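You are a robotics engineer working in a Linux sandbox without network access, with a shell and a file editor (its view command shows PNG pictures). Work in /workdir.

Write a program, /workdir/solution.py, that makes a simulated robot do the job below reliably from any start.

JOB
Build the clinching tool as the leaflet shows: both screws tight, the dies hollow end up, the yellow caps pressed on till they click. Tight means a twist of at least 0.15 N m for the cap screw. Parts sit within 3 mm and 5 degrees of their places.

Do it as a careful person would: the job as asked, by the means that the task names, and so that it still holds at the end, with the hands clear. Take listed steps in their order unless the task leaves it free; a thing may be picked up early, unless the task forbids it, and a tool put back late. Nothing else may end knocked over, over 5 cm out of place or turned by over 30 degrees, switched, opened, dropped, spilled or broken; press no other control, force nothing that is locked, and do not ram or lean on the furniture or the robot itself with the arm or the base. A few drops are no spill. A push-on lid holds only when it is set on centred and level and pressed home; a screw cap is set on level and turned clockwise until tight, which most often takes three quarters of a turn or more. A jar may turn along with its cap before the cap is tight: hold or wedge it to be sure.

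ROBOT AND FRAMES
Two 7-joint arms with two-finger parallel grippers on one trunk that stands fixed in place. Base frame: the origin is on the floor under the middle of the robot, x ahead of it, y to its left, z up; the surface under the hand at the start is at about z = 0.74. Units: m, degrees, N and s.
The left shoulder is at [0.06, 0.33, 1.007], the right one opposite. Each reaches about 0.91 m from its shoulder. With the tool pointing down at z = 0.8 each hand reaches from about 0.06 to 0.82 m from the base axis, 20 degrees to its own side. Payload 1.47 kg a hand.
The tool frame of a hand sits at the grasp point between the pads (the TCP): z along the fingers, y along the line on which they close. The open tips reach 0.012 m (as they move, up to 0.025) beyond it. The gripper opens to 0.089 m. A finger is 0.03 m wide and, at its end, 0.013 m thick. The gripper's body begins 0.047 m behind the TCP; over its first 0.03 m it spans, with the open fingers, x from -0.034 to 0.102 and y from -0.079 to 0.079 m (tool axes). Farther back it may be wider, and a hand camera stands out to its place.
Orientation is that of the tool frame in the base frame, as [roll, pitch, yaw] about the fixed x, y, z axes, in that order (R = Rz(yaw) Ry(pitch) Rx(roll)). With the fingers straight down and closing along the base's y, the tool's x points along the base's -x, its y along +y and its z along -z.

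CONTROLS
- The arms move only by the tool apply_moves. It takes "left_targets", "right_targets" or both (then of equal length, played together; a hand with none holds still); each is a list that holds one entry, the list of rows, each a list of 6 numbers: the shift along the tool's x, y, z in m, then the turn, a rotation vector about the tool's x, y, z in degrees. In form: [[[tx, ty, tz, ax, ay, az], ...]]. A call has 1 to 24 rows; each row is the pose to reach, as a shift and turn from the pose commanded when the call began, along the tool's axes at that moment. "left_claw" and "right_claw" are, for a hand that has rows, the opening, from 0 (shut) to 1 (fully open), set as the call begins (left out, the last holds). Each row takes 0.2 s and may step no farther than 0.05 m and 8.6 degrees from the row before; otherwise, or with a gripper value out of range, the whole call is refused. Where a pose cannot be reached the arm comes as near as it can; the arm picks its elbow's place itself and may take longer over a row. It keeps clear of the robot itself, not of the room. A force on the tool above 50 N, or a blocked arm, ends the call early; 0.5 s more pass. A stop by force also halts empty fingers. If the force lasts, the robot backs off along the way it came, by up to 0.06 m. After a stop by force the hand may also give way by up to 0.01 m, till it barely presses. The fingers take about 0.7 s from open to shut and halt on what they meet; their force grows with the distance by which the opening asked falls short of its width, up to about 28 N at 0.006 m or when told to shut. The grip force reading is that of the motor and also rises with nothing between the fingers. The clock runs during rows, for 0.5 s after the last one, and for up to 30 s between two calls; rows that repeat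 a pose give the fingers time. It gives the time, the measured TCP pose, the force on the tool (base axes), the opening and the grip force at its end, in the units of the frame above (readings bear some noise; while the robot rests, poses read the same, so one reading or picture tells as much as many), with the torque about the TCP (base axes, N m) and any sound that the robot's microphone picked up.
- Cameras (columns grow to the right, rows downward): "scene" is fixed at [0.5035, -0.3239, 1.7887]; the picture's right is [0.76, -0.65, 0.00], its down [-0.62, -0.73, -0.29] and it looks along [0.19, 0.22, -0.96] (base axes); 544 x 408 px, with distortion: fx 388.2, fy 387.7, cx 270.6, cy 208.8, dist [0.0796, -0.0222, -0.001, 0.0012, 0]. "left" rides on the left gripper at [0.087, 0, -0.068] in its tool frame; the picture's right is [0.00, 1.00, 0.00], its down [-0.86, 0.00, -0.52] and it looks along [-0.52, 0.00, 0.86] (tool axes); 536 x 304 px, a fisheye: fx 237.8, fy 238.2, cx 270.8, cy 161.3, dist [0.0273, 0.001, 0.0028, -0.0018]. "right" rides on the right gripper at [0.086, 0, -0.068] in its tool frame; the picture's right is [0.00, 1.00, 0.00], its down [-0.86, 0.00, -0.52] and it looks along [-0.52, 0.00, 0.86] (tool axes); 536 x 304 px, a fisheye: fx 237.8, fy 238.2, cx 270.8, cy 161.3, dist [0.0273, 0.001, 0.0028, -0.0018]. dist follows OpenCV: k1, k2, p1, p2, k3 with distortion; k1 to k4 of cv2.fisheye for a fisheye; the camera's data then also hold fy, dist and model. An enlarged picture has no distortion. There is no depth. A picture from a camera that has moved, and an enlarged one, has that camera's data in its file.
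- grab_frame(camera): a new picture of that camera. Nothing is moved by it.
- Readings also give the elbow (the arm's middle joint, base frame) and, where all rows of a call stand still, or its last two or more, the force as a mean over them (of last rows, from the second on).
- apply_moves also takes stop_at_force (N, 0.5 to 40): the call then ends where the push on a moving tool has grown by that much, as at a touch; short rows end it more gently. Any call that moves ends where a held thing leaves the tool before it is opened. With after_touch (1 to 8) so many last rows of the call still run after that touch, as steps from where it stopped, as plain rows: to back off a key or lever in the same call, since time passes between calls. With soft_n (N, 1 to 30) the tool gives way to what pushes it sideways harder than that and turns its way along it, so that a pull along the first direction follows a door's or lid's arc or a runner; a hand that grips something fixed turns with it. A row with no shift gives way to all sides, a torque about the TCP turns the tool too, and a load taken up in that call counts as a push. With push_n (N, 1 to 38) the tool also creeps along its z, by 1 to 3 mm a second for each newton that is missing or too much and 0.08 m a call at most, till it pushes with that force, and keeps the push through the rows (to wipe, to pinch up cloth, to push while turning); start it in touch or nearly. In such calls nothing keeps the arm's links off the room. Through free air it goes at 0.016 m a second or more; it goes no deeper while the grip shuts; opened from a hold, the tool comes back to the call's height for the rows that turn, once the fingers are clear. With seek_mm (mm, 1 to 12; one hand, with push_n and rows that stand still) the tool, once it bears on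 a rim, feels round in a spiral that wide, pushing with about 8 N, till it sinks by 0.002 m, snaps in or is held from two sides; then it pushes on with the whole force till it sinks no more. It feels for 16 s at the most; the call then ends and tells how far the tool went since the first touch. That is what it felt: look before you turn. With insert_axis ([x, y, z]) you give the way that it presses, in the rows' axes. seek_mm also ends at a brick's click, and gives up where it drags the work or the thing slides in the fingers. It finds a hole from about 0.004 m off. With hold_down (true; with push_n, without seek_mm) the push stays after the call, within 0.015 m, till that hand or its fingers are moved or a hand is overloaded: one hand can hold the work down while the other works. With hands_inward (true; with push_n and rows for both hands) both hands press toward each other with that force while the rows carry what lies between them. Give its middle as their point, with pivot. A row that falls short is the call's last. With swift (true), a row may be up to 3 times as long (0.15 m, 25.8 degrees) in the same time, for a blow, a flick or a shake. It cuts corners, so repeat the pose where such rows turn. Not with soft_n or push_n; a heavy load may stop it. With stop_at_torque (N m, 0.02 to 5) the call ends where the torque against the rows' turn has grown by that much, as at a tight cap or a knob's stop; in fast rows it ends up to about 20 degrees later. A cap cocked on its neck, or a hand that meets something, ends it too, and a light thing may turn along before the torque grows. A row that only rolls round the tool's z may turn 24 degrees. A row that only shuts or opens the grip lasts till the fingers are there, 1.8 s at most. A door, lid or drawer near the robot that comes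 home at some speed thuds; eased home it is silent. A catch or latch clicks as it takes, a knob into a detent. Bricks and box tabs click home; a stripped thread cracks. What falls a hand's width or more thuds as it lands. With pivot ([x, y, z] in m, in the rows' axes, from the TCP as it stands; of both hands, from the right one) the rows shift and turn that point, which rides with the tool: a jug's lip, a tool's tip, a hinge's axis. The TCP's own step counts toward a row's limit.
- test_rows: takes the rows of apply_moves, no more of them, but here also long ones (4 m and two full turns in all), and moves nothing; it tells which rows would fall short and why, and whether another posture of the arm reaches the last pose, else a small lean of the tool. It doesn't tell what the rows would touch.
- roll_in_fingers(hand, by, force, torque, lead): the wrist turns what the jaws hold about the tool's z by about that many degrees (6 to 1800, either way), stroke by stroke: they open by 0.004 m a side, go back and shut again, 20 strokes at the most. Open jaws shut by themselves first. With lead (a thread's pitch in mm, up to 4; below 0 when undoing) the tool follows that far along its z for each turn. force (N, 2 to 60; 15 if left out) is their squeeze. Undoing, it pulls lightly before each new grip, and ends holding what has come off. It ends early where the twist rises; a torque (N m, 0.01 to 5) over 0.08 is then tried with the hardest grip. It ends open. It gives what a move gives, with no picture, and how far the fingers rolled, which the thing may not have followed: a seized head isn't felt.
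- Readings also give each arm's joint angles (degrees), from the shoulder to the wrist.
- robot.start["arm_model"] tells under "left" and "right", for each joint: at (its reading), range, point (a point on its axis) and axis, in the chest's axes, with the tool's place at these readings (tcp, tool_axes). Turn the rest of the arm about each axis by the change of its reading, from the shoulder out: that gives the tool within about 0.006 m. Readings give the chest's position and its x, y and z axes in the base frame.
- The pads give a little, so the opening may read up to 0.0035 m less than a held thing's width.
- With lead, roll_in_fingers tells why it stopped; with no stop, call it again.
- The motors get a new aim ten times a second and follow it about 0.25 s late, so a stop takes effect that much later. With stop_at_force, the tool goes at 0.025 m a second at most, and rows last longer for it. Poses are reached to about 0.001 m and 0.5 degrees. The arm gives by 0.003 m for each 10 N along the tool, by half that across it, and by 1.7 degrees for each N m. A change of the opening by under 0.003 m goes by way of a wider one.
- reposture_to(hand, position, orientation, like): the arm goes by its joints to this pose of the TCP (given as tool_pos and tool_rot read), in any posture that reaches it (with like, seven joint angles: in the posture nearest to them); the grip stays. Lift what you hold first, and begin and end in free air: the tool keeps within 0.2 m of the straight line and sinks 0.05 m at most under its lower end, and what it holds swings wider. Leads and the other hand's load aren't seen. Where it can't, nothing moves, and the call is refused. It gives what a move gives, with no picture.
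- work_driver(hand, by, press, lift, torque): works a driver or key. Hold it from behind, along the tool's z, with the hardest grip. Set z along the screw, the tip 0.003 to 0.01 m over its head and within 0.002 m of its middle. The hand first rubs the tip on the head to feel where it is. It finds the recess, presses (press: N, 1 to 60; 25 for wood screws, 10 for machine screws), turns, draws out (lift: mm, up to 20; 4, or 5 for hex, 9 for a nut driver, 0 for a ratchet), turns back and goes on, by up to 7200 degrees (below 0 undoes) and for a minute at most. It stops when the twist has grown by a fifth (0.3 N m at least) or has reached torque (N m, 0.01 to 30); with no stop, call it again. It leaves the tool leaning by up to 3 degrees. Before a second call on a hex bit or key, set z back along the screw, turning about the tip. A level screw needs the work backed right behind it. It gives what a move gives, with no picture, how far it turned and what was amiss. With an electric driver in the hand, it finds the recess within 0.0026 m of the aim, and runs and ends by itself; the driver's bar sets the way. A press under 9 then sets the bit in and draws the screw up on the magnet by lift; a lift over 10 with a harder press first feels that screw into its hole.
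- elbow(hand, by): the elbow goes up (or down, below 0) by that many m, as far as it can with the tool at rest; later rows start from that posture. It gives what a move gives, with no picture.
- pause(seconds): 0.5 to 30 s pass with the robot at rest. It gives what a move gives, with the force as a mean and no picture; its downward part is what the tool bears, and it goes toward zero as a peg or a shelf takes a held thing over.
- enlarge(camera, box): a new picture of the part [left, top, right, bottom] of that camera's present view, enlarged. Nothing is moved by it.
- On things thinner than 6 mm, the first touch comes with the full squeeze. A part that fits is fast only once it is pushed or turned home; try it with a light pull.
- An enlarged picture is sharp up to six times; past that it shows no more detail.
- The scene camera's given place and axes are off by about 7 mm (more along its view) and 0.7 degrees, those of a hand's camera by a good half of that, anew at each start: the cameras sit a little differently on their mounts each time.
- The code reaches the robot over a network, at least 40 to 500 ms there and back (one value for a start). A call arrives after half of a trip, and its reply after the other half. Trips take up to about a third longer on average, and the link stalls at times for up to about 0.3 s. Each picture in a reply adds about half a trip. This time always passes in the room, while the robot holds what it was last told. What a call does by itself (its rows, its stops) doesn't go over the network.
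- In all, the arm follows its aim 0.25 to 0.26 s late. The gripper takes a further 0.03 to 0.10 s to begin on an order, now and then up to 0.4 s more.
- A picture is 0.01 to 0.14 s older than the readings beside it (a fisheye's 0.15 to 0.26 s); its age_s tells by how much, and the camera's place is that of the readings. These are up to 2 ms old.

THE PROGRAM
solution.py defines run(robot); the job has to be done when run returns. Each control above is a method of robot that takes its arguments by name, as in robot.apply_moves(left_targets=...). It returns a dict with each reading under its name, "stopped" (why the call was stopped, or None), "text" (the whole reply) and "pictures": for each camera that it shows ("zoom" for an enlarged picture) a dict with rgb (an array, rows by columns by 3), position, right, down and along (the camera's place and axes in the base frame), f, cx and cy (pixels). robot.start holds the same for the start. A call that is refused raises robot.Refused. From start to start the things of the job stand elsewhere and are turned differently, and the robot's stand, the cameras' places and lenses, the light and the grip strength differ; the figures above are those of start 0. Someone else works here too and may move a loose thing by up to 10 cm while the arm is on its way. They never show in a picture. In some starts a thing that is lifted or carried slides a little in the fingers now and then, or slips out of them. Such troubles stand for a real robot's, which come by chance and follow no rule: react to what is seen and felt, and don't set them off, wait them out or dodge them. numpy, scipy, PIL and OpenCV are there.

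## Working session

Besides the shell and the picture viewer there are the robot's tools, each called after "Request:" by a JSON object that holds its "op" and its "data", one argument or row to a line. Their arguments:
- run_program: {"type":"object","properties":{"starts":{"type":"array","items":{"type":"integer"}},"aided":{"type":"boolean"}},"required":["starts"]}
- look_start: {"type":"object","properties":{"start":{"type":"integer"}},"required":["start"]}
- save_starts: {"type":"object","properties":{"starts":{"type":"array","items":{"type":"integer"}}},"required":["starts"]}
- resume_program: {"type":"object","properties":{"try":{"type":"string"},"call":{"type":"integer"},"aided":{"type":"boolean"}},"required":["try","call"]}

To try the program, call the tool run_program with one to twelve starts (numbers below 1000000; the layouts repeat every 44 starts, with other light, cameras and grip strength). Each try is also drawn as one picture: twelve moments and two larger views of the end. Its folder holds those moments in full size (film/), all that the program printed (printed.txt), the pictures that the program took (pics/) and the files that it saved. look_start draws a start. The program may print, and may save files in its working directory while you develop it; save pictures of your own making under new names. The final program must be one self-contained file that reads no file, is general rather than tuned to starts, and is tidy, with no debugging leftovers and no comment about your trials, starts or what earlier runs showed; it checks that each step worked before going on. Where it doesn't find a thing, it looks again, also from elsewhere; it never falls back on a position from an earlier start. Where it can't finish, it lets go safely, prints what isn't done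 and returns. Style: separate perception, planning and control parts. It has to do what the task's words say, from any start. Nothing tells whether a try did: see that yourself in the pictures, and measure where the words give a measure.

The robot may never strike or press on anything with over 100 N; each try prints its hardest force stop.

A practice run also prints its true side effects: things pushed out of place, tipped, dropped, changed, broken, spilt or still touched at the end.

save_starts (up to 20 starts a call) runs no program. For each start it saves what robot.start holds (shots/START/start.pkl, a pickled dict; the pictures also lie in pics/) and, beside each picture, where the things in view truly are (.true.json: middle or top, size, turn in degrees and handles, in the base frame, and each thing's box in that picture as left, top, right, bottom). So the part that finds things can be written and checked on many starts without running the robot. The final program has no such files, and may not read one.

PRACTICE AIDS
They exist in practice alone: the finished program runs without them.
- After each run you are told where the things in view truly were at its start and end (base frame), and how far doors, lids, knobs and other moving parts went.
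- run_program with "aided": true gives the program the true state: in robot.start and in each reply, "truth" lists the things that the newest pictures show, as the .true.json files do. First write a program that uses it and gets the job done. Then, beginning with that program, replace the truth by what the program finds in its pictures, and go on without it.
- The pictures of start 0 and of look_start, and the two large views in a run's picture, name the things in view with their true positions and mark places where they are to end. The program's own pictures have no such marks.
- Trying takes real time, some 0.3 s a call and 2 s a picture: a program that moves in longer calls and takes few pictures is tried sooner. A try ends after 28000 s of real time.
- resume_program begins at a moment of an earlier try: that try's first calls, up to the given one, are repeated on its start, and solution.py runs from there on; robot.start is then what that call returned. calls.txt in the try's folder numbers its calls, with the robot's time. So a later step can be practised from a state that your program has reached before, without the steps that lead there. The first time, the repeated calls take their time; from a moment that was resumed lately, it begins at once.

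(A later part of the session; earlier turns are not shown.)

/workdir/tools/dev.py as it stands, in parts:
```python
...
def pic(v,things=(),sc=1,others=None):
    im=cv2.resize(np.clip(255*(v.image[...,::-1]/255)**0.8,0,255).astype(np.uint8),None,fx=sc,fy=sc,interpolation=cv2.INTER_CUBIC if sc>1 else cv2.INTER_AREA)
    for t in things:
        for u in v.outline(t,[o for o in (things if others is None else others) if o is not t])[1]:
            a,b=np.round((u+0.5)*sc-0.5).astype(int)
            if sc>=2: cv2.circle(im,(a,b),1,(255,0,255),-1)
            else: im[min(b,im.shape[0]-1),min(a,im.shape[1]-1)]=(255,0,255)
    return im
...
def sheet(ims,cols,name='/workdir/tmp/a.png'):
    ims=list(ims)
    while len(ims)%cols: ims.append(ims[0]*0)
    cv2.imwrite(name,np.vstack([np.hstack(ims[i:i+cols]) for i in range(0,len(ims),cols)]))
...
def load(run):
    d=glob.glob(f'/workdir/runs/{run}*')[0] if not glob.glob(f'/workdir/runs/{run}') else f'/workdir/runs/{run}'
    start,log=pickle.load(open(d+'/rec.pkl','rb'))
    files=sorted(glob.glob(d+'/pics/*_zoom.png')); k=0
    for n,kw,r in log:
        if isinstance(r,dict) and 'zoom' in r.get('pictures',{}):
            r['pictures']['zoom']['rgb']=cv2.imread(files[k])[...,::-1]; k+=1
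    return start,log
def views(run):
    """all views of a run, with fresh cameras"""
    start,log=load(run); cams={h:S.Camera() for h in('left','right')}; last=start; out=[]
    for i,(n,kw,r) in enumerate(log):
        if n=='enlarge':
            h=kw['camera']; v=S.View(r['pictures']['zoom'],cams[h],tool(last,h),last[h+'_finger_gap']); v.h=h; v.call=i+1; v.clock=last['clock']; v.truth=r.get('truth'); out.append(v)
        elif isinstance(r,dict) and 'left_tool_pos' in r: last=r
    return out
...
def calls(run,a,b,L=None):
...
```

```bash
cd /workdir; cat tools/dev.py; ls runs/020_start7; cat runs/020_start7/printed.txt; cat runs/020_start7/trace.txt | tail -50
```

```text
import sys,glob,pickle,json,time,types
import numpy as np, cv2
sys.path.insert(0,'/workdir/tools')
def source(): return ''.join(open(f).read() for f in sorted(glob.glob('/workdir/src/*.py')))
open('/workdir/tmp/sol.py','w').write(source())
sys.path.insert(0,'/workdir/tmp')
import sol as S
from scipy.spatial.transform import Rotation as Rot
np.set_printoptions(precision=4,suppress=True,linewidth=170)
def tool(r,h): return S.frame(r[h+'_tool_pos'],Rot.from_euler('xyz',r[h+'_tool_rot'],degrees=True).as_matrix())
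def oldviews(run,cams=None):
    cams=cams or {h:S.Camera() for h in ('left','right')}; out=[]
    for e in pickle.load(open(f'/workdir/runs/{run}/log.pkl','rb')):
        if e[0]=='pic' and e[1]!='scene':
            _,h,tag,pic,r=e; v=S.View(pic,cams[h],tool(r,h),r[h+'_finger_gap']); v.tag=tag; v.h=h; out.append(v)
    return out
PAL=np.array([[0,90,0],[160,160,160],[150,200,255],[0,255,255],[255,60,0],[0,0,255]],np.uint8)
def pic(v,things=(),sc=1,others=None):
    im=cv2.resize(np.clip(255*(v.image[...,::-1]/255)**0.8,0,255).astype(np.uint8),None,fx=sc,fy=sc,interpolation=cv2.INTER_CUBIC if sc>1 else cv2.INTER_AREA)
    for t in things:
        for u in v.outline(t,[o for o in (things if others is None else others) if o is not t])[1]:
            a,b=np.round((u+0.5)*sc-0.5).astype(int)
            if sc>=2: cv2.circle(im,(a,b),1,(255,0,255),-1)
            else: im[min(b,im.shape[0]-1),min(a,im.shape[1]-1)]=(255,0,255)
    return im
def crop(v,t,things=(),size=260,pad=1.4):
    c=v.project(t.centre); r=int(max(12,pad*t.kind.shape.radius*v.focal/np.linalg.norm(t.centre-S.origin(v.pose)))); sc=size/(2*r)
    M=np.array([[sc,0,size/2-c[0]*sc],[0,sc,size/2-c[1]*sc]])
    im=cv2.warpAffine(np.clip(255*(v.image[...,::-1]/255)**0.8,0,255).astype(np.uint8),M,(size,size),flags=cv2.INTER_CUBIC)
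    for u in v.outline(t,[o for o in things if o is not t])[1]: cv2.circle(im,tuple(np.round(M@[*u,1]).astype(int)),1,(255,0,255),-1)
    return im
def sheet(ims,cols,name='/workdir/tmp/a.png'):
    ims=list(ims)
    while len(ims)%cols: ims.append(ims[0]*0)
    cv2.imwrite(name,np.vstack([np.hstack(ims[i:i+cols]) for i in range(0,len(ims),cols)]))
def truth(s):
    th={}
    for c in ['scene','left','right']:
        for t in json.load(open(f'/workdir/shots/{s}/pics/000_{c}.true.json'))['things']: th[(t['name'],tuple(t['centre']))]=t
    return list(th.values())
class Refused(Exception): pass
def load(run):
    d=glob.glob(f'/workdir/runs/{run}*')[0] if not glob.glob(f'/workdir/runs/{run}') else f'/workdir/runs/{run}'
    start,log=pickle.load(open(d+'/rec.pkl','rb'))
    files=sorted(glob.glob(d+'/pics/*_zoom.png')); k=0
    for n,kw,r in log:
        if isinstance(r,dict) and 'zoom' in r.get('pictures',{}):
            r['pictures']['zoom']['rgb']=cv2.imread(files[k])[...,::-1]; k+=1
    return start,log
def views(run):
    """all views of a run, with fresh cameras"""
    start,log=load(run); cams={h:S.Camera() for h in('left','right')}; last=start; out=[]
    for i,(n,kw,r) in enumerate(log):
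        if n=='enlarge':
            h=kw['camera']; v=S.View(r['pictures']['zoom'],cams[h],tool(last,h),last[h+'_finger_gap']); v.h=h; v.call=i+1; v.clock=last['clock']; v.truth=r.get('truth'); out.append(v)
        elif isinstance(r,dict) and 'left_tool_pos' in r: last=r
    return out
def stock(run):
    """overview + calibration as the program does"""
    V=views(run); b=S.Bench(S.table_outline(V[:2])); b.discover(S.LEAFLET,V[:2]); base=b.discover(S.BASE,V[:2])
    S.calibrate(base,[v for v in V[2:22] if v.contains(v.project(base.centre))],[],[(24,16,10,6,3,2),(10,6,3,2),(3,2,2)]); return V,b,base
class Replay:
    def __init__(s,run,upto=None):
        s.start,s.log=load(run); s.i=0; s.Refused=Refused; s.upto=upto or len(s.log)
    def __getattr__(s,name):
        def call(**kw):
            if s.i>=s.upto: raise KeyboardInterrupt('end')
            n,k,r=s.log[s.i]; s.i+=1
            if n!=name: raise KeyboardInterrupt(f'diverged at {s.i}: {n} vs {name}')
            if isinstance(r,str): raise Refused(r)
            return r
        return call
NAMES={'die block':'die block','clinch die':'die','guide pillar':'pillar','die spring':'spring','punch plate':'punch plate','cap screw':'cap screw','stop cap':'yellow cap','t-handle hex key':'hex key'}
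def compare(things,tr,qs=None):
    out=[]
    for t in things:
        if not t.kind.holds: continue
        c=[x for x in tr if NAMES.get(x['name'])==t.kind.name]
        x=min(c,key=lambda x:np.linalg.norm(t.centre-x['centre'])); e=(t.centre-x['centre'])*1000
        out.append('%s %s%.1f%s T%.0f/%d'%(t.kind.name.split()[-1][:5],'' if qs is None else 'q%.2f '%qs[id(t)],np.linalg.norm(e),'!!' if np.linalg.norm(e)>4 else '',S.tilt(t.pose),x['tilt']))
    return ' | '.join(out)
import os
def cached(run):
    f=f'/workdir/tmp/cal_{run}.pkl'
    if not os.path.exists(f):
        V,b,base=stock(run)
        pickle.dump(({h:next(v.camera.mount for v in V if v.h==h) for h in('left','right')},[(t.kind.name,t.pose) for t in b.things],b.outline),open(f,'wb'))
    m,th,o=pickle.load(open(f,'rb')); V=views(run)
    for v in V: v.camera.mount=m[v.h]
    b=S.Bench(o); K={k.name:k for k in (*S.KINDS,S.BASE,S.LEAFLET)}
    b.things=[S.Thing(K[n],p) for n,p in th]
    return V,b,b.all(S.BASE)[0]
def calls(run,a,b,L=None):
    start,log=L or load(run)
    for i in range(a,b+1):
        n,kw,r=log[i-1]
        if isinstance(r,str): print(i,n,'REFUSED',r[:150]); continue
        if 'left_tool_pos' not in r: print(i,n,{k:str(v)[:80] for k,v in r.items() if 'short' in k}); continue
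        h='left' if 'left_targets' in kw or kw.get('hand')=='left' else 'right'; T=tool(r,h)
        o=' '.join('%s=%s'%(k.replace('stop_at_','').replace(h+'_',''),np.round(v,2)) for k,v in kw.items() if 'targets' not in k and k not in('hand','position','orientation','like','pivot'))
        print(i,'%.0f'%r['clock'],h[0],n[:3],len(kw.get(h+'_targets',[[]])[0]),'%.4f %.4f %.4f'%tuple(T[:3,3]),'F%.1f %.1f %.1f'%tuple(r[h+'_wrist_force']),'Tz%.2f'%r[h+'_ft_torque'][2],'g%.1f/%.0f'%(r[h+'_finger_gap']*1000,r[h+'_grasp_force']),o,(r['stopped'] or '').split('): ')[-1][:40],r.get('heard',''))
def truething(v,kind,near=None):
    c=[t for t in v.truth if NAMES.get(t['name'])==kind.name]
    near=S.mapped(v.tool,[0,0,0.04]) if near is None else near
    x=min(c,key=lambda t:np.linalg.norm(np.subtract(t['centre'],near)))
    P=S.turn('z',x['yaw']); return S.Thing(kind,S.shifted(P,np.array(x['centre'])-S.mapped(P,kind.shape.centre)))
calls.txt
film
film.png
pics
printed.txt
rec.pkl
solution.py
trace.txt
Trying to fit pillar 1 of 2: the pillar has slipped out of the fingers.
Stopped: a pillar could not be found. Not done: fit pillar 1 of 2, fit pillar 2 of 2, fit spring 1 of 2, fit spring 2 of 2, fit punch plate 1 of 1, fit yellow cap 1 of 2, fit yellow cap 2 of 2, check the finished tool.
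  98   181 find_on_seat die block q0.93 d(0.3 -0.5 -0.5)mm (0.2 0.1 -0.0)deg 
  98   181 plan_move cap screw L c1.8 seat w13 b7 lean0/0 spin11/3 
 102   188 track cap screw True q0.68 d(0.1 -0.3 0.0)mm (-0.0 0.0 -0.0)deg 
 109   199 fit_in_hand q0.90 d(-0.6 0.3 -0.2)mm (-0.1 -1.1 -0.0)deg 
 113   206 lower short -0.8 calls 3 F[-1.4   1.17  3.57]  
 117   211 find_on_seat cap screw q0.80 d(0.0 0.1 0.2)mm (-0.1 0.0 -0.0)deg 
 117   211 plan_move cap screw L c1.7 seat w13 b7 lean0/0 spin-6/-5 
 121   216 track cap screw True q0.73 d(0.3 -0.1 -0.0)mm (0.0 0.0 -0.0)deg 
 128   229 fit_in_hand q0.80 d(-0.4 0.2 -0.2)mm (-0.1 -0.7 -0.0)deg 
 133   237 lower short -0.3 calls 3 F[-2.49  1.79  5.48]  
 137   242 find_on_seat cap screw q0.79 d(0.2 0.4 -0.5)mm (-0.2 0.1 -0.0)deg 
 178   318 find_on_seat cap screw q0.77 d(-0.0 0.0 -5.6)mm (-0.0 -0.0 -0.0)deg 
 178   318 run_down calls 41 
 215   387 find_on_seat cap screw q0.79 d(0.0 0.0 -4.8)mm (-0.0 -0.0 -0.0)deg 
 215   387 run_down calls 37 
 215   387 plan_key hex key R c-1.7 seat w18 b30 lean0/0 spin83/83 [5.5s]
 222   407 track hex key True q0.77 d(-0.1 -0.4 0.0)mm (0.0 0.0 0.1)deg 
 231   424 fit_in_hand q0.67 d(2.4 0.5 0.1)mm (-0.2 1.1 0.1)deg 
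 239   439 stroke True calls 10 peak 0.34 
 241   442 fit_in_hand q0.68 d(0.1 -0.4 -0.0)mm (0.2 0.1 -0.1)deg 
 249   458 stroke True calls 10 peak 0.38 
 252   465 fit_in_hand q0.64 d(0.9 -0.3 -0.1)mm (0.1 0.5 0.1)deg 
 260   478 lower short 3.3 calls 3 F[ 0.1 -0.3 -0.3]  
 264   482 track hex key True q0.77 d(0.1 -0.4 0.0)mm (-0.0 0.0 -0.1)deg 
 264   482 plan_move die L c2.2 seat w16 b6 lean0/0 spin3/-59 
 271   497 track die True q0.87 d(-0.5 -0.5 -0.0)mm (0.0 0.0 -0.0)deg 
 278   510 fit_in_hand q0.95 d(0.3 0.1 0.1)mm (0.1 0.6 -0.0)deg 
 284   518 lower short 16.4 calls 3 F[-0.6 -0.3 -0.2]  
 287   522 fit_in_hand q0.89 d(-1.1 0.2 -0.5)mm (-0.5 -2.1 -0.1)deg 
 293   531 lower short 0.1 calls 3 F[-1.76  1.28  6.2 ]  
 297   535 find_on_seat die q0.84 d(-0.1 0.0 0.5)mm (-0.0 -0.0 0.0)deg 
 297   535 plan_move die L c2.2 seat w16 b6 lean0/0 spin-7/-62 
 302   543 track die True q0.82 d(0.0 -0.1 -0.0)mm (-0.0 -0.0 -0.0)deg 
 310   558 fit_in_hand q0.85 d(-0.1 0.4 -0.7)mm (-0.3 -0.2 -0.0)deg 
 318   569 lower short 0.5 calls 3 F[-1.98  1.51  6.49]  
 322   574 find_on_seat die q0.88 d(0.1 0.0 0.1)mm (-0.0 0.0 -0.0)deg 
 322   574 plan_move pillar L c0.4 seat w16 b36 lean0/0 spin-3/7 [4.0s]
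 326   583 track pillar True q0.71 d(0.3 -0.2 0.0)mm (-0.0 0.0 -0.0)deg 
 331   593 TROUBLE the pillar has slipped out of the fingers
 331   593 recover done 
 340   607 discover pillar none [8.5s]
 340   607 discover pillar none [9.1s]
 353   645 discover hex key none 
 353   645 discover pillar [0.3419 0.3922 0.792 ] T0 q0.61 [15.8s]
 354   645 can_follow NO 
 364   676 discover pillar none [4.1s]
 424   757 discover pillar none [11.2s]
 424   757 discover pillar none [13.0s]
 486   871 discover pillar none [18.7s]
 486   871 discover pillar none [14.7s]
```

```bash
cd /workdir; cat runs/020_start6/printed.txt; cat runs/020_start6/trace.txt
```

```text
Trying to fit pillar 2 of 2: the left arm fell short.
Trying to fit pillar 2 of 2: the left arm was stopped (stopped in row 4 (left hand): the held thing left the tool; the commanded pose is now the measured one).
Trying to fit pillar 2 of 2: the left arm fell short.
Trying to fit pillar 2 of 2: the left arm was stopped (stopped in row 4 (left hand): the held thing left the tool; the commanded pose is now the measured one).
Trying to fit pillar 2 of 2: the left arm fell short.
Trying to fit pillar 2 of 2: the left arm was stopped (stopped in row 1 (left hand): the held thing left the tool; the commanded pose is now the measured one).
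Trying to fit pillar 2 of 2: the pillar could not be gripped.
In the last pictures a spring is not clearly in its place.
The clinching tool is built.
   8    14 discover leaflet [0.7983 0.1818 0.8728] T0 q0.41 [6.3s]
   8    14 discover base [0.4243 0.1606 0.7555] T0 q0.67 
  79   124 track leaflet True q0.87 d(-0.8 -1.6 -0.0)mm (-0.0 -0.0 2.3)deg 
  79   124 discover hex key [ 0.3899 -0.2317  0.8093] T0 q0.60 [3.8s]
  79   124 take_stock 18 things [103.2s]
  79   124 plan_move die block L c1.4 seat w40 b12 lean0/0 spin-53/-63 
  85   164 track die block True q0.91 d(-0.2 -0.8 -0.0)mm (0.0 -0.0 0.0)deg 
  94   180 fit_in_hand q0.91 d(-0.0 0.3 -0.3)mm (-0.0 -0.0 0.1)deg 
  99   187 lower short 0.4 calls 3 F[-0.4 -0.8 -4.9]  
 103   192 find_on_seat die block q0.93 d(-0.1 0.3 0.2)mm (0.1 0.0 -0.1)deg 
 103   192 plan_move cap screw L c1.8 seat w13 b7 lean0/0 spin12/1 
 107   198 track cap screw True q0.56 d(-0.4 -0.5 0.0)mm (-0.0 0.0 0.0)deg 
 114   210 fit_in_hand q0.83 d(-0.7 0.5 0.1)mm (-0.1 -1.4 -0.0)deg 
 119   218 lower short -1.8 calls 3 F[-0.53  0.61  2.83]  
 123   223 find_on_seat cap screw q0.82 d(-0.2 -0.4 -0.7)mm (0.2 -0.1 0.0)deg 
 123   223 plan_move cap screw L c1.8 seat w13 b7 lean0/0 spin25/-9 
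 127   229 track cap screw True q0.78 d(0.1 -0.8 -0.0)mm (0.0 -0.0 -0.0)deg 
 134   242 fit_in_hand q0.82 d(-0.7 0.1 -0.5)mm (0.1 -1.4 0.0)deg 
 142   254 lower short -1.1 calls 3 F[-4.06 -1.43  4.1 ]  
 146   258 find_on_seat cap screw q0.82 d(-0.4 -0.8 -1.3)mm (0.4 -0.2 0.0)deg 
 185   333 find_on_seat cap screw none 
 185   333 run_down calls 39 
 226   406 find_on_seat cap screw q0.71 d(0.6 -0.2 -5.0)mm (0.1 0.3 -0.0)deg 
 226   406 run_down calls 41 
 236   424 discover hex key [ 0.3901 -0.2317  0.8077] T2 q0.66 
 236   424 plan_key hex key R c-1.7 seat w18 b30 lean2/2 spin75/75 [6.4s]
 244   450 track hex key True q0.73 d(0.1 1.3 0.1)mm (0.8 0.1 -0.2)deg 
 252   467 fit_in_hand q0.53 d(-2.5 -0.1 -0.5)mm (0.1 -1.3 -0.1)deg 
 259   492 stroke False calls 10 peak 0.02 
 262   501 fit_in_hand q0.63 d(0.7 0.2 -0.5)mm (-0.1 0.3 0.0)deg 
 272   529 stroke True calls 13 peak 0.47 
 275   537 fit_in_hand q0.54 d(-0.3 0.3 -0.0)mm (-0.2 -0.2 0.1)deg 
 283   555 stroke True calls 11 peak 0.39 
 285   560 fit_in_hand q0.66 d(5.1 -0.2 -1.4)mm (0.2 1.0 -0.1)deg 
 287   562 fit_in_hand q0.66 d(-5.6 0.2 1.6)mm (0.0 0.1 -0.0)deg 
 289   564 fit_in_hand q0.65 d(-0.2 -0.1 0.5)mm (0.1 -0.2 0.0)deg 
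 293   574 lower short -1.4 calls 3 F[-0.69 -0.25  2.3 ]  
 297   578 track hex key True q0.62 d(0.4 0.1 0.0)mm (0.0 0.0 -0.2)deg 
 297   578 plan_move die L c2.3 seat w16 b6 lean0/0 spin19/-62 
 304   593 track die True q0.84 d(-0.2 -0.3 -0.0)mm (0.0 0.0 0.0)deg 
 311   606 fit_in_hand q0.82 d(0.1 0.3 -1.1)mm (0.1 0.1 0.0)deg 
 316   614 lower short 1.0 calls 3 F[-4.09  2.32 10.55]  
 320   619 find_on_seat die q0.85 d(0.2 0.0 0.1)mm (-0.0 0.1 0.0)deg 
 320   619 plan_move die L c2.3 seat w16 b6 lean0/0 spin-3/-65 
 324   626 track die True q0.82 d(-0.2 -0.7 -0.0)mm (0.0 0.0 0.0)deg 
 332   640 fit_in_hand q0.81 d(-0.5 0.3 -0.9)mm (0.0 -0.9 0.0)deg 
 338   650 lower short 0.8 calls 3 F[-4.19  1.59  9.22]  
 342   654 find_on_seat die q0.76 d(-0.0 0.0 0.9)mm (-0.0 -0.0 0.0)deg 
 342   654 plan_move pillar L c0.4 seat w16 b36 lean0/0 spin6/6 [4.2s]
 347   665 track pillar True q0.71 d(-0.2 -0.5 0.0)mm (0.0 -0.0 -0.0)deg 
 356   682 fit_in_hand q0.68 d(-1.6 0.1 0.2)mm (0.4 -1.8 0.0)deg 
 364   694 lower short -0.2 calls 3 F[-3.71  1.38  6.46]  
 368   699 find_on_seat pillar q0.74 d(-0.2 -0.4 0.3)mm (-0.1 -0.0 0.0)deg 
 368   699 plan_move pillar L c0.4 seat w16 b36 lean0/0 spin2/15 
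 373   709 track pillar True q0.31 d(-1.9 3.3 -0.0)mm (-0.0 -0.0 -2.5)deg 
 374   710 TROUBLE the left arm fell short
 374   710 recover done 
 374   710 plan_move pillar L c0.4 seat w16 b36 lean0/0 spin-29/15 
 378   716 track pillar True q0.66 d(0.1 -5.6 0.0)mm (0.0 0.0 4.3)deg 
 378   716 plan_move pillar L c0.4 seat w16 b36 lean0/0 spin-28/15 
 381   722 TROUBLE the left arm was stopped (stopped in row 4 (left hand): the held thing left the tool; the commanded pose is now the measured one)
 381   722 recover done 
 381   722 plan_move pillar L c0.4 seat w16 b36 lean0/0 spin-28/15 
 385   727 track pillar True q0.68 d(0.5 -0.5 0.0)mm (-0.0 -0.0 -0.0)deg 
 386   728 TROUBLE the left arm fell short
 386   728 recover done 
 386   728 plan_move pillar L c0.4 seat w16 b36 lean0/0 spin32/15 
 390   734 track pillar True q0.56 d(4.4 -3.3 -0.0)mm (0.0 0.0 4.7)deg 
 390   734 plan_move pillar L c0.5 seat w16 b36 lean0/0 spin32/15 
 393   738 TROUBLE the left arm was stopped (stopped in row 4 (left hand): the held thing left the tool; the commanded pose is now the measured one)
 393   738 recover done 
 393   738 plan_move pillar L c0.5 seat w16 b36 lean0/0 spin32/15 
 397   744 track pillar True q0.53 d(0.3 -0.0 0.0)mm (-0.0 -0.0 -0.0)deg 
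 398   746 TROUBLE the left arm fell short
 398   746 recover done 
 398   746 plan_move pillar L c0.5 seat w16 b36 lean0/0 spin-58/15 
 402   753 track pillar True q0.33 d(0.5 -2.4 -0.0)mm (0.0 0.0 -0.0)deg 
 410   762 TROUBLE the left arm was stopped (stopped in row 1 (left hand): the held thing left the tool; the commanded pose is now the measured one)
 410   762 recover done 
 410   762 plan_move pillar L c0.5 seat w16 b36 lean0/0 spin-57/15 
 414   767 track pillar True q0.26 d(2.5 0.5 0.0)mm (-0.0 -0.0 0.0)deg 
 421   778 TROUBLE the pillar could not be gripped
 421   778 recover done 
 432   795 discover pillar [0.65   0.5799 0.753 ] T96 q0.54 [3.9s]
 433   795 can_follow NO 
 442   811 discover pillar [0.6501 0.5802 0.753 ] T96 q0.53 
 442   811 plan_move pillar L c12.5 stage[0.41 0.62] T96 w16 b17 lean24/24 spin31/101 [5.7s]
 446   825 track pillar True q0.51 d(-0.4 -0.4 -0.2)mm (-0.0 0.0 -0.2)deg 
 453   838 fit_in_hand q0.64 d(0.5 0.4 -1.1)mm (0.1 -0.2 -0.2)deg 
 461   848 track pillar True q0.64 d(-2.6 -2.7 0.0)mm (-0.0 0.0 -1.6)deg 
 461   848 plan_move pillar L c7.1 seat w16 b12 lean46/50 spin-108/79 [6.2s]
 462   848 can_follow NO 
 462   848 plan_move pillar L c10.4 stage[0.41 0.7 ] T96 w16 b26 lean4/4 spin-90/-2 [5.6s]
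 463   848 can_follow NO 
 463   848 plan_move pillar L c11.2 stage[0.32 0.66] T96 w16 b26 lean6/6 spin84/-45 [4.9s]
 467   869 track pillar True q0.55 d(0.3 -0.2 -0.0)mm (-0.0 0.0 0.0)deg 
 476   885 fit_in_hand q0.55 d(0.0 0.3 0.3)mm (-0.0 0.9 0.0)deg 
 482   893 track pillar True q0.49 d(0.3 -3.9 -0.0)mm (0.0 0.0 1.4)deg 
 482   893 plan_move pillar L c7.4 seat w16 b12 lean46/50 spin138/79 [7.3s]
 487   909 track pillar True q0.55 d(0.3 0.6 0.3)mm (-0.0 -0.0 0.1)deg 
 494   923 fit_in_hand q0.59 d(-0.1 0.2 0.6)mm (-0.1 -0.6 -0.0)deg 
 499   932 lower short -0.3 calls 3 F[-1.74  0.42  8.  ]  
 503   936 find_on_seat pillar q0.59 d(-0.0 0.0 0.3)mm (-0.0 -0.0 -0.0)deg 
 503   936 plan_move spring R c0.6 seat w31 b20 lean0/0 spin-1/12 [5.5s]
 510   956 track spring True q0.72 d(0.5 -0.2 0.0)mm (-0.0 0.0 -0.0)deg 
 519   970 fit_in_hand q0.67 d(-0.7 0.1 -0.0)mm (0.1 -1.4 0.0)deg 
 526   984 lower short -0.0 calls 4 F[-0.84 -1.34  4.16]  
 530   989 find_on_seat spring q0.81 d(-0.4 0.3 -1.5)mm (-0.2 0.1 0.0)deg 
 530   989 plan_move spring L c0.9 seat w31 b20 lean10/10 spin2/13 [4.5s]
 537  1009 track spring True q0.76 d(-0.6 -0.5 0.0)mm (0.0 0.0 -0.0)deg 
 545  1022 fit_in_hand q0.74 d(-1.2 0.2 0.6)mm (0.0 -2.6 -0.0)deg 
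 552  1037 lower short -0.6 calls 4 F[0.13 0.6  3.2 ]  
 556  1041 find_on_seat spring q0.77 d(0.0 -0.8 0.2)mm (0.1 0.1 -0.0)deg 
 556  1041 plan_move punch plate L c0.5 seat w22 b25 lean0/0 spin-3/27 [3.3s]
 560  1048 track punch plate True q0.90 d(-0.2 -0.2 -0.0)mm (0.0 -0.0 0.1)deg 
 567  1060 fit_in_hand q0.83 d(0.1 -0.2 0.3)mm (0.3 0.0 0.1)deg 
 572  1070 lower short -0.3 calls 3 F[ 0.2  0.3 -2.5]  
 576  1074 find_on_seat punch plate q0.86 d(0.0 -0.2 -0.3)mm (-0.0 0.0 -0.1)deg 
 576  1074 plan_move yellow cap L c0.9 seat w26 b13 lean0/0 spin-28/6 
 580  1081 track yellow cap True q0.94 d(-0.7 -0.3 -0.0)mm (0.0 -0.0 0.0)deg 
 587  1093 fit_in_hand q0.75 d(0.6 0.1 -0.6)mm (-0.0 2.9 0.0)deg 
 595  1104 lower short 0.8 calls 3 F[-3.    1.89  5.69] snap 
 599  1109 find_on_seat yellow cap q0.90 d(-0.1 -0.2 0.2)mm (0.1 0.2 -0.0)deg 
 599  1109 plan_move yellow cap L c0.9 seat w26 b13 lean0/0 spin11/15 
 603  1114 track yellow cap True q0.91 d(-0.3 -0.6 -0.0)mm (0.0 0.0 -0.0)deg 
 609  1126 fit_in_hand q0.86 d(-0.2 0.1 -1.0)mm (0.1 -1.2 0.0)deg 
 614  1134 lower short 1.0 calls 3 F[-2.2   2.06  8.21] snap 
 618  1139 find_on_seat yellow cap q0.88 d(0.0 -0.4 0.0)mm (0.0 0.2 -0.0)deg 
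 631  1159 find_on_seat punch plate q0.78 d(-0.0 0.0 -0.9)mm (0.0 -0.0 -0.2)deg 
 631  1159 find_on_seat die block q0.62 d(0.0 -0.2 -1.8)mm (-0.0 0.0 -0.1)deg 
 631  1159 find_on_seat spring q0.67 d(0.1 -0.0 4.4)mm (0.0 0.0 -0.0)deg 
 631  1159 find_on_seat spring q0.79 d(0.0 -0.1 1.2)mm (0.0 0.0 0.0)deg 
 631  1159 find_on_seat pillar q0.65 d(-0.2 0.1 1.6)mm (-0.0 -0.1 -0.0)deg 
 631  1159 find_on_seat yellow cap q0.85 d(0.4 0.0 0.2)mm (0.1 0.1 0.0)deg 
 631  1159 find_on_seat yellow cap q0.85 d(0.1 0.3 0.4)mm (0.0 0.1 0.0)deg 
 631  1159 find_on_seat pillar q0.71 d(-0.3 -0.0 2.0)mm (0.0 -0.1 -0.0)deg 
```

```bash
cd /workdir; cat > tmp/q.py <<'E'
exec(open('/workdir/tools/dev.py').read())
L=load('020_start6')
calls('',366,424,L)
for i in (371,372,374,381): 
    print(i,L[1][i-1][2].get('text','')[:900]) if isinstance(L[1][i-1][2],dict) else None
E
python3 tmp/q.py
```

```text
366 698 l app 3 0.4193 0.0670 0.8156 F-0.4 -0.3 0.0 Tz-0.02 g28.4/0 claw=0.31  
367 699 l app 6 0.4212 0.0675 0.8699 F0.2 -0.1 0.4 Tz-0.02 g28.4/0   
368 enlarge {}
369 test_rows {}
370 test_rows {}
371 708 l app 21 0.6566 0.6012 0.8686 F-0.3 0.4 5.3 Tz0.02 g28.4/1 claw=0.31  
372 709 l app 3 0.6574 0.6033 0.8674 F0.0 -0.1 9.0 Tz-0.01 g29.1/1 claw=0.31  
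373 enlarge {}
374 710 l app 2 0.6574 0.6003 0.8495 F0.6 -1.3 16.8 Tz0.01 g38.1/19   
375 test_rows {}
376 test_rows {}
377 716 l app 10 0.6492 0.6021 0.8550 F0.6 -0.2 10.7 Tz0.02 g32.9/8 claw=0.31  
378 enlarge {}
379 test_rows {}
380 test_rows {}
381 722 l app 7 0.6486 0.6004 0.8613 F0.5 -0.4 3.5 Tz0.01 g28.8/1 claw=0.31 the held thing left the tool; the comman 
382 test_rows {}
383 test_rows {}
384 727 l app 7 0.6539 0.5972 0.8625 F-0.5 -0.9 4.4 Tz0.01 g28.8/0 claw=0.31  
385 enlarge {}
386 728 l app 2 0.6558 0.5961 0.8514 F-0.5 -0.6 15.2 Tz-0.01 g36.7/18   
387 test_rows {}
388 test_rows {}
389 734 l app 14 0.6546 0.5952 0.8564 F-0.4 -1.5 10.7 Tz0.02 g31.4/7 claw=0.31  
390 enlarge {}
391 test_rows {}
392 test_rows {}
393 738 l app 7 0.6534 0.5964 0.8617 F-1.2 -1.4 3.4 Tz-0.02 g29.1/0 claw=0.31 the held thing left the tool; the comman 
394 test_rows {}
395 test_rows {}
396 744 l app 7 0.6598 0.5927 0.8637 F-0.6 0.3 4.0 Tz0.01 g29.1/0 claw=0.31  
397 enlarge {}
398 746 l app 2 0.6632 0.5942 0.8525 F1.5 0.6 15.3 Tz0.02 g35.7/16   
399 test_rows {}
400 test_rows {}
401 753 l app 18 0.6549 0.5927 0.8567 F0.4 0.3 11.7 Tz0.04 g32.3/8 claw=0.31  
402 enlarge {}
403 754 l app 2 0.6621 0.5889 0.8461 F-0.7 -0.7 16.3 Tz0.03 g40.5/20   
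404 756 l app 2 0.6594 0.5889 0.8397 F-0.8 -1.2 13.6 Tz-0.04 g44.1/19   
405 757 l app 2 0.6591 0.5908 0.8391 F-0.3 -1.8 12.3 Tz0.00 g44.1/19   
406 758 l app 2 0.6583 0.5903 0.8391 F0.0 0.0 10.0 Tz0.02 g44.1/18   
407 759 l app 2 0.6576 0.5906 0.8390 F0.0 -1.3 7.0 Tz-0.01 g44.1/19   
408 760 l app 9 0.6574 0.5918 0.8393 F0.4 0.7 0.3 Tz-0.02 g44.1/19 force=5 the force on the tool changed by as much 
409 761 l app 3 0.6564 0.5901 0.8396 F0.9 -0.6 2.1 Tz0.04 g44.1/18 claw=0.31  
410 762 l app 1 0.6595 0.5913 0.8651 F-0.2 -0.2 3.1 Tz0.01 g29.4/0  the held thing left the tool; the comman 
411 test_rows {}
412 test_rows {}
413 767 l app 7 0.6609 0.5915 0.8663 F1.5 0.8 7.9 Tz-0.01 g28.5/2 claw=0.31  
414 enlarge {}
415 769 l app 2 0.6616 0.5914 0.8420 F0.3 -0.7 2.6 Tz0.05 g28.5/0   
416 771 l app 10 0.6582 0.5884 0.7983 F-0.9 -0.8 -0.5 Tz0.00 g28.5/0 force=5  
417 772 l app 2 0.6610 0.5914 0.8044 F-0.1 -0.1 -0.8 Tz-0.04 g28.5/0   
418 774 l app 2 0.6613 0.5906 0.8059 F0.2 0.1 -0.2 Tz-0.03 g28.5/0   
419 775 l app 3 0.6613 0.5905 0.8060 F0.1 0.3 0.6 Tz-0.03 g0.0/20 claw=0.0  
420 777 l app 3 0.6612 0.5906 0.8060 F0.8 -0.5 -0.2 Tz0.01 g28.2/0 claw=0.31  
421 778 l app 2 0.6610 0.5898 0.8618 F-0.9 -0.5 -0.4 Tz0.00 g28.2/0   
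422 test_rows {}
423 782 l app 15 0.6607 0.5590 0.9700 F0.3 0.3 -0.1 Tz0.01 g89.1/0 claw=1.0  
424 enlarge {}
371 clock: 707.7
left_tool_pos: [0.6566, 0.6012, 0.8686]
left_tool_rot: [-179.7, -0.1, 26.1]
left_wrist_force: [-0.3, 0.4, 5.3]
left_ft_torque: [0.07, 0.04, 0.02]
left_finger_gap: 0.0284
left_grasp_force: 0.7
left_joint angles: [-30.0, 42.5, 8.5, 72.5, -6.6, 65.3, 5.1]
left_elbow: [0.2672, 0.4406, 1.1874]
right_tool_pos: [0.3804, -0.55, 1.1003]
right_tool_rot: [179.9, -5.0, -34.2]
right_wrist_force: [-0.6, -0.2, 0.5]
right_ft_torque: [0.0, -0.01, -0.02]
right_finger_gap: 0.088
right_grasp_force: 0.1
right_joint angles: [-32.2, -21.3, -1.8, 117.5, -0.8, 78.8, 0.4]
right_elbow: [0.0104, -0.3009, 1.2984]
left joints allow a turn about the tool's z of: [200.0, -190.0]
chest position: [-0.0002, -0.0001, 1.0071]
chest axes: [[1.0, 0.0001, 0.0001], [-0.0001, 1.0, 0.0001], [-0.0001, -0.0001, 1.0]]
372 clock: 709.0
left_tool_pos: [0.6574, 0.6033, 0.8674]
left_tool_rot: [-179.5, -0.4, 26.1]
left_wrist_force: [0.0, -0.1, 9.0]
left_mean force: [-0.16, 0.76, 8.88]
left_ft_torque: [0.11, 0.08, -0.01]
left_finger_gap: 0.0291
left_grasp_force: 0.8
left_joint angles: [-30.0, 42.7, 8.4, 72.5, -6.8, 64.9, 5.1]
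left_elbow: [0.2677, 0.4416, 1.1851]
right_tool_pos: [0.3803, -0.5502, 1.1003]
right_tool_rot: [179.9, -5.0, -34.2]
right_wrist_force: [-0.3, -0.2, -0.6]
right_mean force: [0.19, 0.18, 0.0]
right_ft_torque: [-0.03, 0.02, 0.02]
right_finger_gap: 0.088
right_grasp_force: 0.1
right_joint angles: [-32.2, -21.3, -1.8, 117.5, -0.8, 78.8, 0.4]
right_elbow: [0.0104, -0.3009, 1.2984]
left joints allow a turn about the tool's z of: [200.0, -190.0]
chest position: [-0.0003, -0.0001, 1.0071]
chest axes: [[1.0, 0.0, 0.0002], [0.0, 1.0, 0.0002], [-0.0002, -0.0002, 1.0]]
374 clock: 710.5
left_tool_pos: [0.6574, 0.6003, 0.8495]
left_tool_rot: [179.3, -0.9, 26.2]
left_wrist_force: [0.6, -1.3, 16.8]
left_ft_torque: [-0.1, -0.13, 0.01]
left_finger_gap: 0.0381
left_grasp_force: 18.7
left_joint angles: [-30.5, 43.1, 8.7, 75.1, -6.0, 61.4, 4.8]
left_elbow: [0.2689, 0.4442, 1.1879]
right_tool_pos: [0.3802, -0.5504, 1.1]
right_tool_rot: [179.9, -5.1, -34.2]
right_wrist_force: [1.0, 0.1, 0.4]
right_ft_torque: [0.03, 0.0, 0.0]
right_finger_gap: 0.088
right_grasp_force: 0.1
right_joint angles: [-32.2, -21.3, -1.8, 117.5, -0.8, 78.8, 0.4]
right_elbow: [0.0104, -0.3009, 1.2984]
left joints allow a turn about the tool's z of: [200.0, -190.0]
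chest position: [-0.0004, -0.0003, 1.0071]
chest axes: [[1.0, 0.0, 0.0004], [0.0, 1.0, 0.0003], [-0.0004, -0.0003, 1.0]]
381 clock: 721.5
left_tool_pos: [0.6486, 0.6004, 0.8613]
left_tool_rot: [179.9, 0.7, -4.3]
left_wrist_force: [0.5, -0.4, 3.5]
left_ft_torque: [0.02, -0.02, 0.01]
left_finger_gap: 0.0288
left_grasp_force: 0.9
left_joint angles: [-35.2, 42.5, 15.7, 74.8, -12.0, 65.0, -22.6]
left_elbow: [0.2596, 0.4531, 1.1923]
right_tool_pos: [0.3804, -0.5503, 1.1]
right_tool_rot: [179.9, -5.0, -34.2]
right_wrist_force: [0.2, -1.0, 0.3]
right_ft_torque: [0.02, 0.0, 0.02]
right_finger_gap: 0.088
right_grasp_force: 0.1
right_joint angles: [-32.2, -21.3, -1.8, 117.5, -0.8, 78.8, 0.4]
right_elbow: [0.0104, -0.3009, 1.2984]
left joints allow a turn about the tool's z of: [170.0, -220.0]
chest position: [-0.0001, -0.0002, 1.0071]
chest axes: [[1.0, 0.0, 0.0], [0.0, 1.0, 0.0002], [0.0, -0.0002, 1.0]]
stopped in row 4 (left hand): the held thing left the tool; the commanded pose is now the measured one
```

```bash
cd /workdir; cat > tmp/q.py <<'E'
exec(open('/workdir/tools/dev.py').read())
V=views('020_start6')
for v in V:
    if v.truth:
        p=[(t['centre'],t['tilt']) for t in v.truth if t['name']=='guide pillar' and t['centre'][1]>0.45]
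        if p: print(v.call,p)
sheet([cv2.resize(pic(v),(500,400)) for v in V if v.call in (373,378,385,390,397,402)],3)
E
python3 tmp/q.py
```

```text
6 [([0.447, 0.496, 0.792], 0), ([0.655, 0.599, 0.792], 0)]
8 [([0.447, 0.496, 0.792], 0), ([0.655, 0.599, 0.792], 0)]
13 [([0.447, 0.496, 0.792], 0), ([0.655, 0.599, 0.792], 0)]
16 [([0.447, 0.496, 0.792], 0), ([0.655, 0.599, 0.792], 0)]
19 [([0.447, 0.496, 0.792], 0), ([0.655, 0.599, 0.792], 0)]
23 [([0.447, 0.496, 0.792], 0), ([0.655, 0.599, 0.792], 0)]
26 [([0.447, 0.496, 0.792], 0), ([0.655, 0.599, 0.792], 0)]
29 [([0.447, 0.496, 0.792], 0), ([0.655, 0.599, 0.792], 0)]
33 [([0.447, 0.496, 0.792], 0), ([0.655, 0.599, 0.792], 0)]
36 [([0.447, 0.496, 0.792], 0), ([0.655, 0.599, 0.792], 0)]
40 [([0.447, 0.496, 0.792], 0), ([0.655, 0.599, 0.792], 0)]
44 [([0.447, 0.496, 0.792], 0), ([0.655, 0.599, 0.792], 0)]
50 [([0.447, 0.496, 0.792], 0), ([0.655, 0.599, 0.792], 0)]
53 [([0.447, 0.496, 0.792], 0), ([0.655, 0.599, 0.792], 0)]
56 [([0.447, 0.496, 0.792], 0), ([0.655, 0.599, 0.792], 0)]
59 [([0.447, 0.496, 0.792], 0), ([0.655, 0.599, 0.792], 0)]
63 [([0.447, 0.496, 0.792], 0), ([0.655, 0.599, 0.792], 0)]
66 [([0.447, 0.496, 0.792], 0), ([0.655, 0.599, 0.792], 0)]
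69 [([0.447, 0.496, 0.792], 0), ([0.655, 0.599, 0.792], 0)]
72 [([0.447, 0.496, 0.792], 0), ([0.655, 0.599, 0.792], 0)]
76 [([0.447, 0.496, 0.792], 0), ([0.655, 0.599, 0.792], 0)]
79 [([0.447, 0.496, 0.792], 0), ([0.655, 0.599, 0.792], 0)]
85 [([0.447, 0.496, 0.792], 0), ([0.655, 0.599, 0.792], 0)]
94 [([0.447, 0.496, 0.792], 0), ([0.655, 0.599, 0.792], 0)]
103 [([0.447, 0.496, 0.792], 0), ([0.655, 0.599, 0.792], 0)]
107 [([0.447, 0.496, 0.792], 0), ([0.655, 0.599, 0.792], 0)]
114 [([0.447, 0.496, 0.792], 0), ([0.655, 0.599, 0.792], 0)]
123 [([0.447, 0.496, 0.792], 0), ([0.655, 0.599, 0.792], 0)]
127 [([0.447, 0.496, 0.792], 0), ([0.655, 0.599, 0.792], 0)]
134 [([0.447, 0.496, 0.792], 0), ([0.655, 0.599, 0.792], 0)]
146 [([0.447, 0.496, 0.792], 0), ([0.655, 0.599, 0.792], 0)]
185 [([0.447, 0.496, 0.792], 0), ([0.655, 0.599, 0.792], 0)]
226 [([0.447, 0.496, 0.792], 0), ([0.655, 0.599, 0.792], 0)]
230 [([0.447, 0.496, 0.792], 0), ([0.655, 0.599, 0.792], 0)]
233 [([0.447, 0.496, 0.792], 0), ([0.655, 0.599, 0.792], 0)]
236 [([0.447, 0.496, 0.792], 0), ([0.655, 0.599, 0.792], 0)]
244 [([0.447, 0.496, 0.792], 0), ([0.655, 0.599, 0.792], 0)]
252 [([0.447, 0.496, 0.792], 0), ([0.655, 0.599, 0.792], 0)]
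262 [([0.447, 0.496, 0.792], 0), ([0.655, 0.599, 0.792], 0)]
275 [([0.447, 0.496, 0.792], 0), ([0.655, 0.599, 0.792], 0)]
285 [([0.447, 0.496, 0.792], 0), ([0.655, 0.599, 0.792], 0)]
287 [([0.447, 0.496, 0.792], 0), ([0.655, 0.599, 0.792], 0)]
289 [([0.447, 0.496, 0.792], 0), ([0.655, 0.599, 0.792], 0)]
297 [([0.447, 0.496, 0.792], 0), ([0.655, 0.599, 0.792], 0)]
304 [([0.447, 0.496, 0.792], 0), ([0.655, 0.599, 0.792], 0)]
311 [([0.447, 0.496, 0.792], 0), ([0.655, 0.599, 0.792], 0)]
320 [([0.447, 0.496, 0.792], 0), ([0.655, 0.599, 0.792], 0)]
324 [([0.447, 0.496, 0.792], 0), ([0.655, 0.599, 0.792], 0)]
332 [([0.447, 0.496, 0.792], 0), ([0.655, 0.599, 0.792], 0)]
342 [([0.447, 0.496, 0.792], 0), ([0.655, 0.599, 0.792], 0)]
347 [([0.447, 0.496, 0.792], 0), ([0.655, 0.599, 0.792], 0)]
356 [([0.655, 0.599, 0.792], 0)]
368 [([0.655, 0.599, 0.792], 0)]
373 [([0.656, 0.607, 0.792], 9)]
378 [([0.655, 0.597, 0.792], 1)]
385 [([0.657, 0.597, 0.792], 2)]
390 [([0.659, 0.594, 0.792], 3)]
397 [([0.66, 0.594, 0.792], 3)]
402 [([0.66, 0.588, 0.792], 5)]
414 [([0.669, 0.598, 0.791], 20)]
424 [([0.65, 0.58, 0.753], 96)]
428 [([0.65, 0.58, 0.753], 96)]
432 [([0.65, 0.58, 0.753], 96)]
436 [([0.65, 0.58, 0.753], 96)]
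439 [([0.65, 0.58, 0.753], 96)]
442 [([0.65, 0.58, 0.753], 96)]
446 [([0.65, 0.58, 0.753], 96)]
453 [([0.369, 0.658, 0.77], 97)]
461 [([0.368, 0.658, 0.753], 96)]
467 [([0.368, 0.658, 0.753], 96)]
476 [([0.37, 0.66, 0.771], 96)]
482 [([0.371, 0.659, 0.753], 96)]
487 [([0.371, 0.659, 0.753], 96)]
```

View /workdir/tmp/a.png

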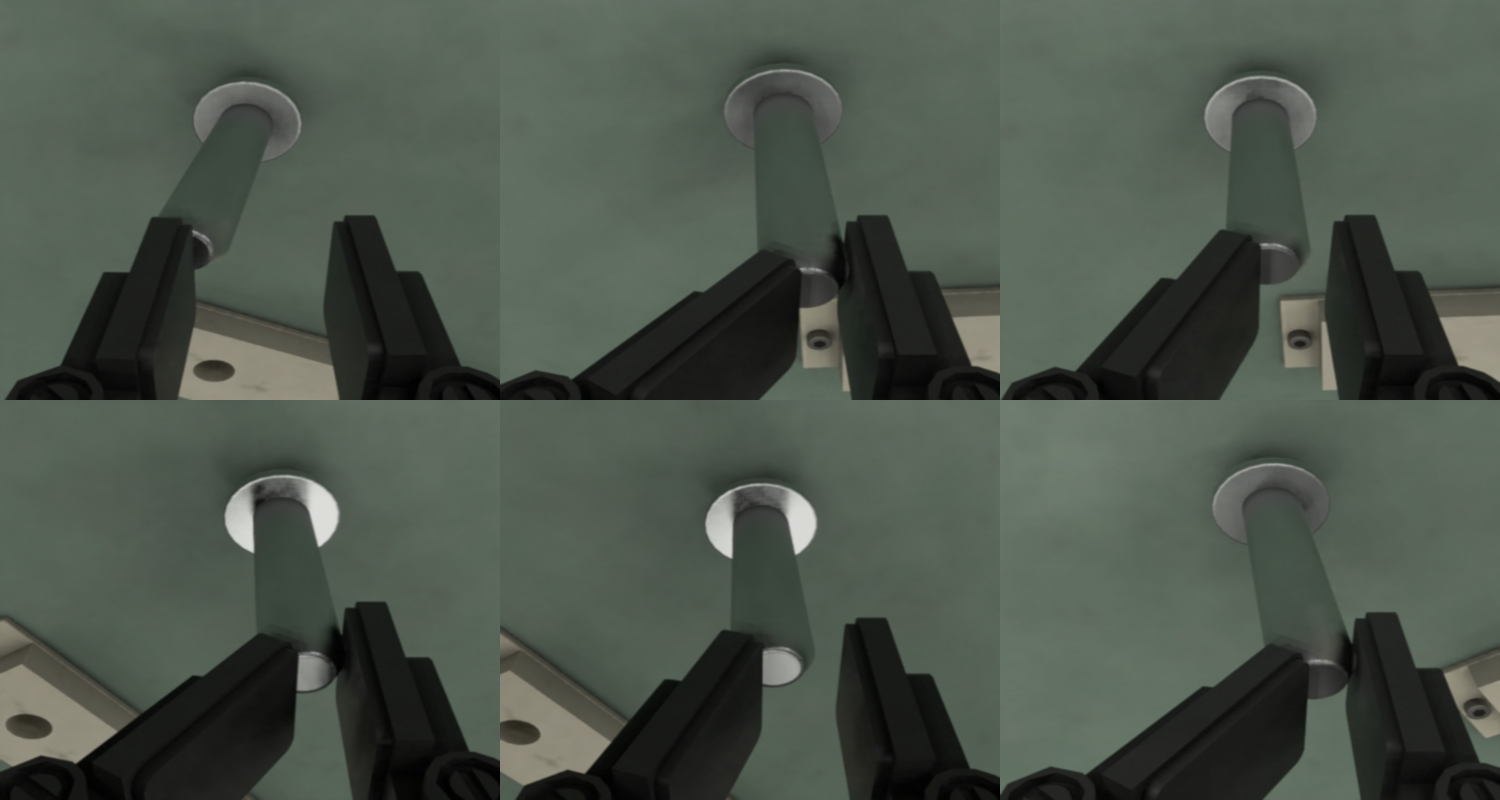

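```bash
cd /workdir; cat > tmp/q.py <<'E'
exec(open('/workdir/tools/dev.py').read())
L=load('020_start7')
calls('',322,334,L)
V=views('020_start7')
for v in V:
    if v.truth and 320<v.call<370:
        print(v.call,[(t['centre'],t['tilt'],t['yaw']) for t in v.truth if t['name']=='guide pillar'])
sheet([cv2.resize(pic(v),(600,456)) for v in V if 331<v.call<354][:6],3)
E
python3 tmp/q.py; cat runs/020_start10/printed.txt runs/020_start15/printed.txt; grep -n -B3 -A8 "no hand" runs/020_start10/trace.txt
```

```text
322 enlarge {}
323 test_rows {}
324 test_rows {}
325 583 l app 18 0.4924 0.3481 0.8650 F0.0 -0.6 0.0 Tz0.00 g27.6/0 claw=0.31  
326 enlarge {}
327 584 l app 2 0.4917 0.3469 0.8450 F-0.3 -0.2 0.7 Tz-0.01 g27.6/0   
328 587 l app 10 0.4918 0.3470 0.8095 F-0.5 0.1 -0.9 Tz-0.01 g27.6/0 force=5  
329 588 l app 3 0.4919 0.3471 0.8096 F-0.2 -1.1 -0.4 Tz0.03 g15.4/28 claw=0.0  
330 590 l app 5 0.4921 0.3476 0.8217 F-1.1 -0.1 -0.9 Tz0.01 g15.4/28 force=14  
331 593 l app 21 0.5104 0.1622 0.8733 F-0.6 -0.1 0.5 Tz-0.02 g0.2/23  the held thing left the tool; the comman 
332 test_rows {}
333 598 l app 15 0.5163 0.1346 0.9689 F-0.4 -0.8 0.4 Tz-0.03 g88.3/0 claw=1.0  
334 enlarge {}
322 [([0.343, 0.392, 0.792], 0, -145.0), ([0.492, 0.347, 0.792], 0, 147.0)]
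326 [([0.343, 0.392, 0.792], 0, -145.0), ([0.492, 0.347, 0.792], 0, 147.0)]
334 [([0.343, 0.392, 0.792], 0, -145.0), ([0.504, 0.204, 0.773], 90, -179.0)]
337 [([0.343, 0.392, 0.792], 0, -145.0), ([0.504, 0.204, 0.773], 90, -179.0)]
340 [([0.343, 0.392, 0.792], 0, -145.0), ([0.504, 0.204, 0.773], 90, -179.0)]
344 [([0.343, 0.392, 0.792], 0, -145.0), ([0.504, 0.204, 0.773], 90, -179.0)]
347 [([0.343, 0.392, 0.792], 0, -145.0), ([0.504, 0.204, 0.773], 90, -179.0)]
350 [([0.343, 0.392, 0.792], 0, -145.0), ([0.504, 0.204, 0.773], 90, -179.0)]
353 [([0.343, 0.392, 0.792], 0, -145.0), ([0.504, 0.204, 0.773], 90, -179.0)]
357 [([0.343, 0.392, 0.792], 0, -145.0), ([0.504, 0.204, 0.773], 90, -179.0)]
360 [([0.343, 0.392, 0.792], 0, -145.0), ([0.504, 0.204, 0.773], 90, -179.0)]
364 [([0.343, 0.392, 0.792], 0, -145.0), ([0.504, 0.204, 0.773], 90, -179.0)]
369 [([0.343, 0.392, 0.792], 0, -145.0), ([0.504, 0.204, 0.773], 90, -179.0)]
Trying to fit yellow cap 2 of 2: no hand can get at the yellow cap.
In the last pictures a spring is not clearly in its place.
In the last pictures a spring is not clearly in its place.
In the last pictures a pillar is not clearly in its place.
The clinching tool is built.
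In the last pictures a spring is not clearly in its place.
The clinching tool is built.
98- 590  1159 lower short 0.6 calls 3 F[-2.91 -2.61  6.76] snap 
99- 594  1164 find_on_seat yellow cap q0.87 d(-0.1 0.2 -0.6)mm (-0.2 0.2 -0.0)deg 
100- 594  1164 plan_move yellow cap INF [4.0s]
101: 594  1164 TROUBLE no hand can get at the yellow cap
102- 594  1164 recover done 
103- 604  1184 discover yellow cap [0.3068 0.0015 0.7498] T0 q0.90 
104- 604  1184 plan_move yellow cap L c0.9 seat w26 b13 lean0/0 spin-8/-10 
105- 612  1201 track yellow cap True q0.89 d(0.2 -0.3 -0.0)mm (0.0 -0.0 0.0)deg 
106- 622  1217 fit_in_hand q0.68 d(0.4 -0.1 -0.8)mm (-0.1 2.9 0.0)deg 
107- 628  1226 lower short 0.8 calls 3 F[-0.65  1.07  5.8 ] snap 
108- 632  1231 find_on_seat yellow cap q0.88 d(-0.1 -0.1 -0.1)mm (0.1 0.3 -0.0)deg 
109- 644  1249 find_on_seat punch plate q0.82 d(0.3 0.1 -0.3)mm (-0.3 -0.0 -0.1)deg 
```

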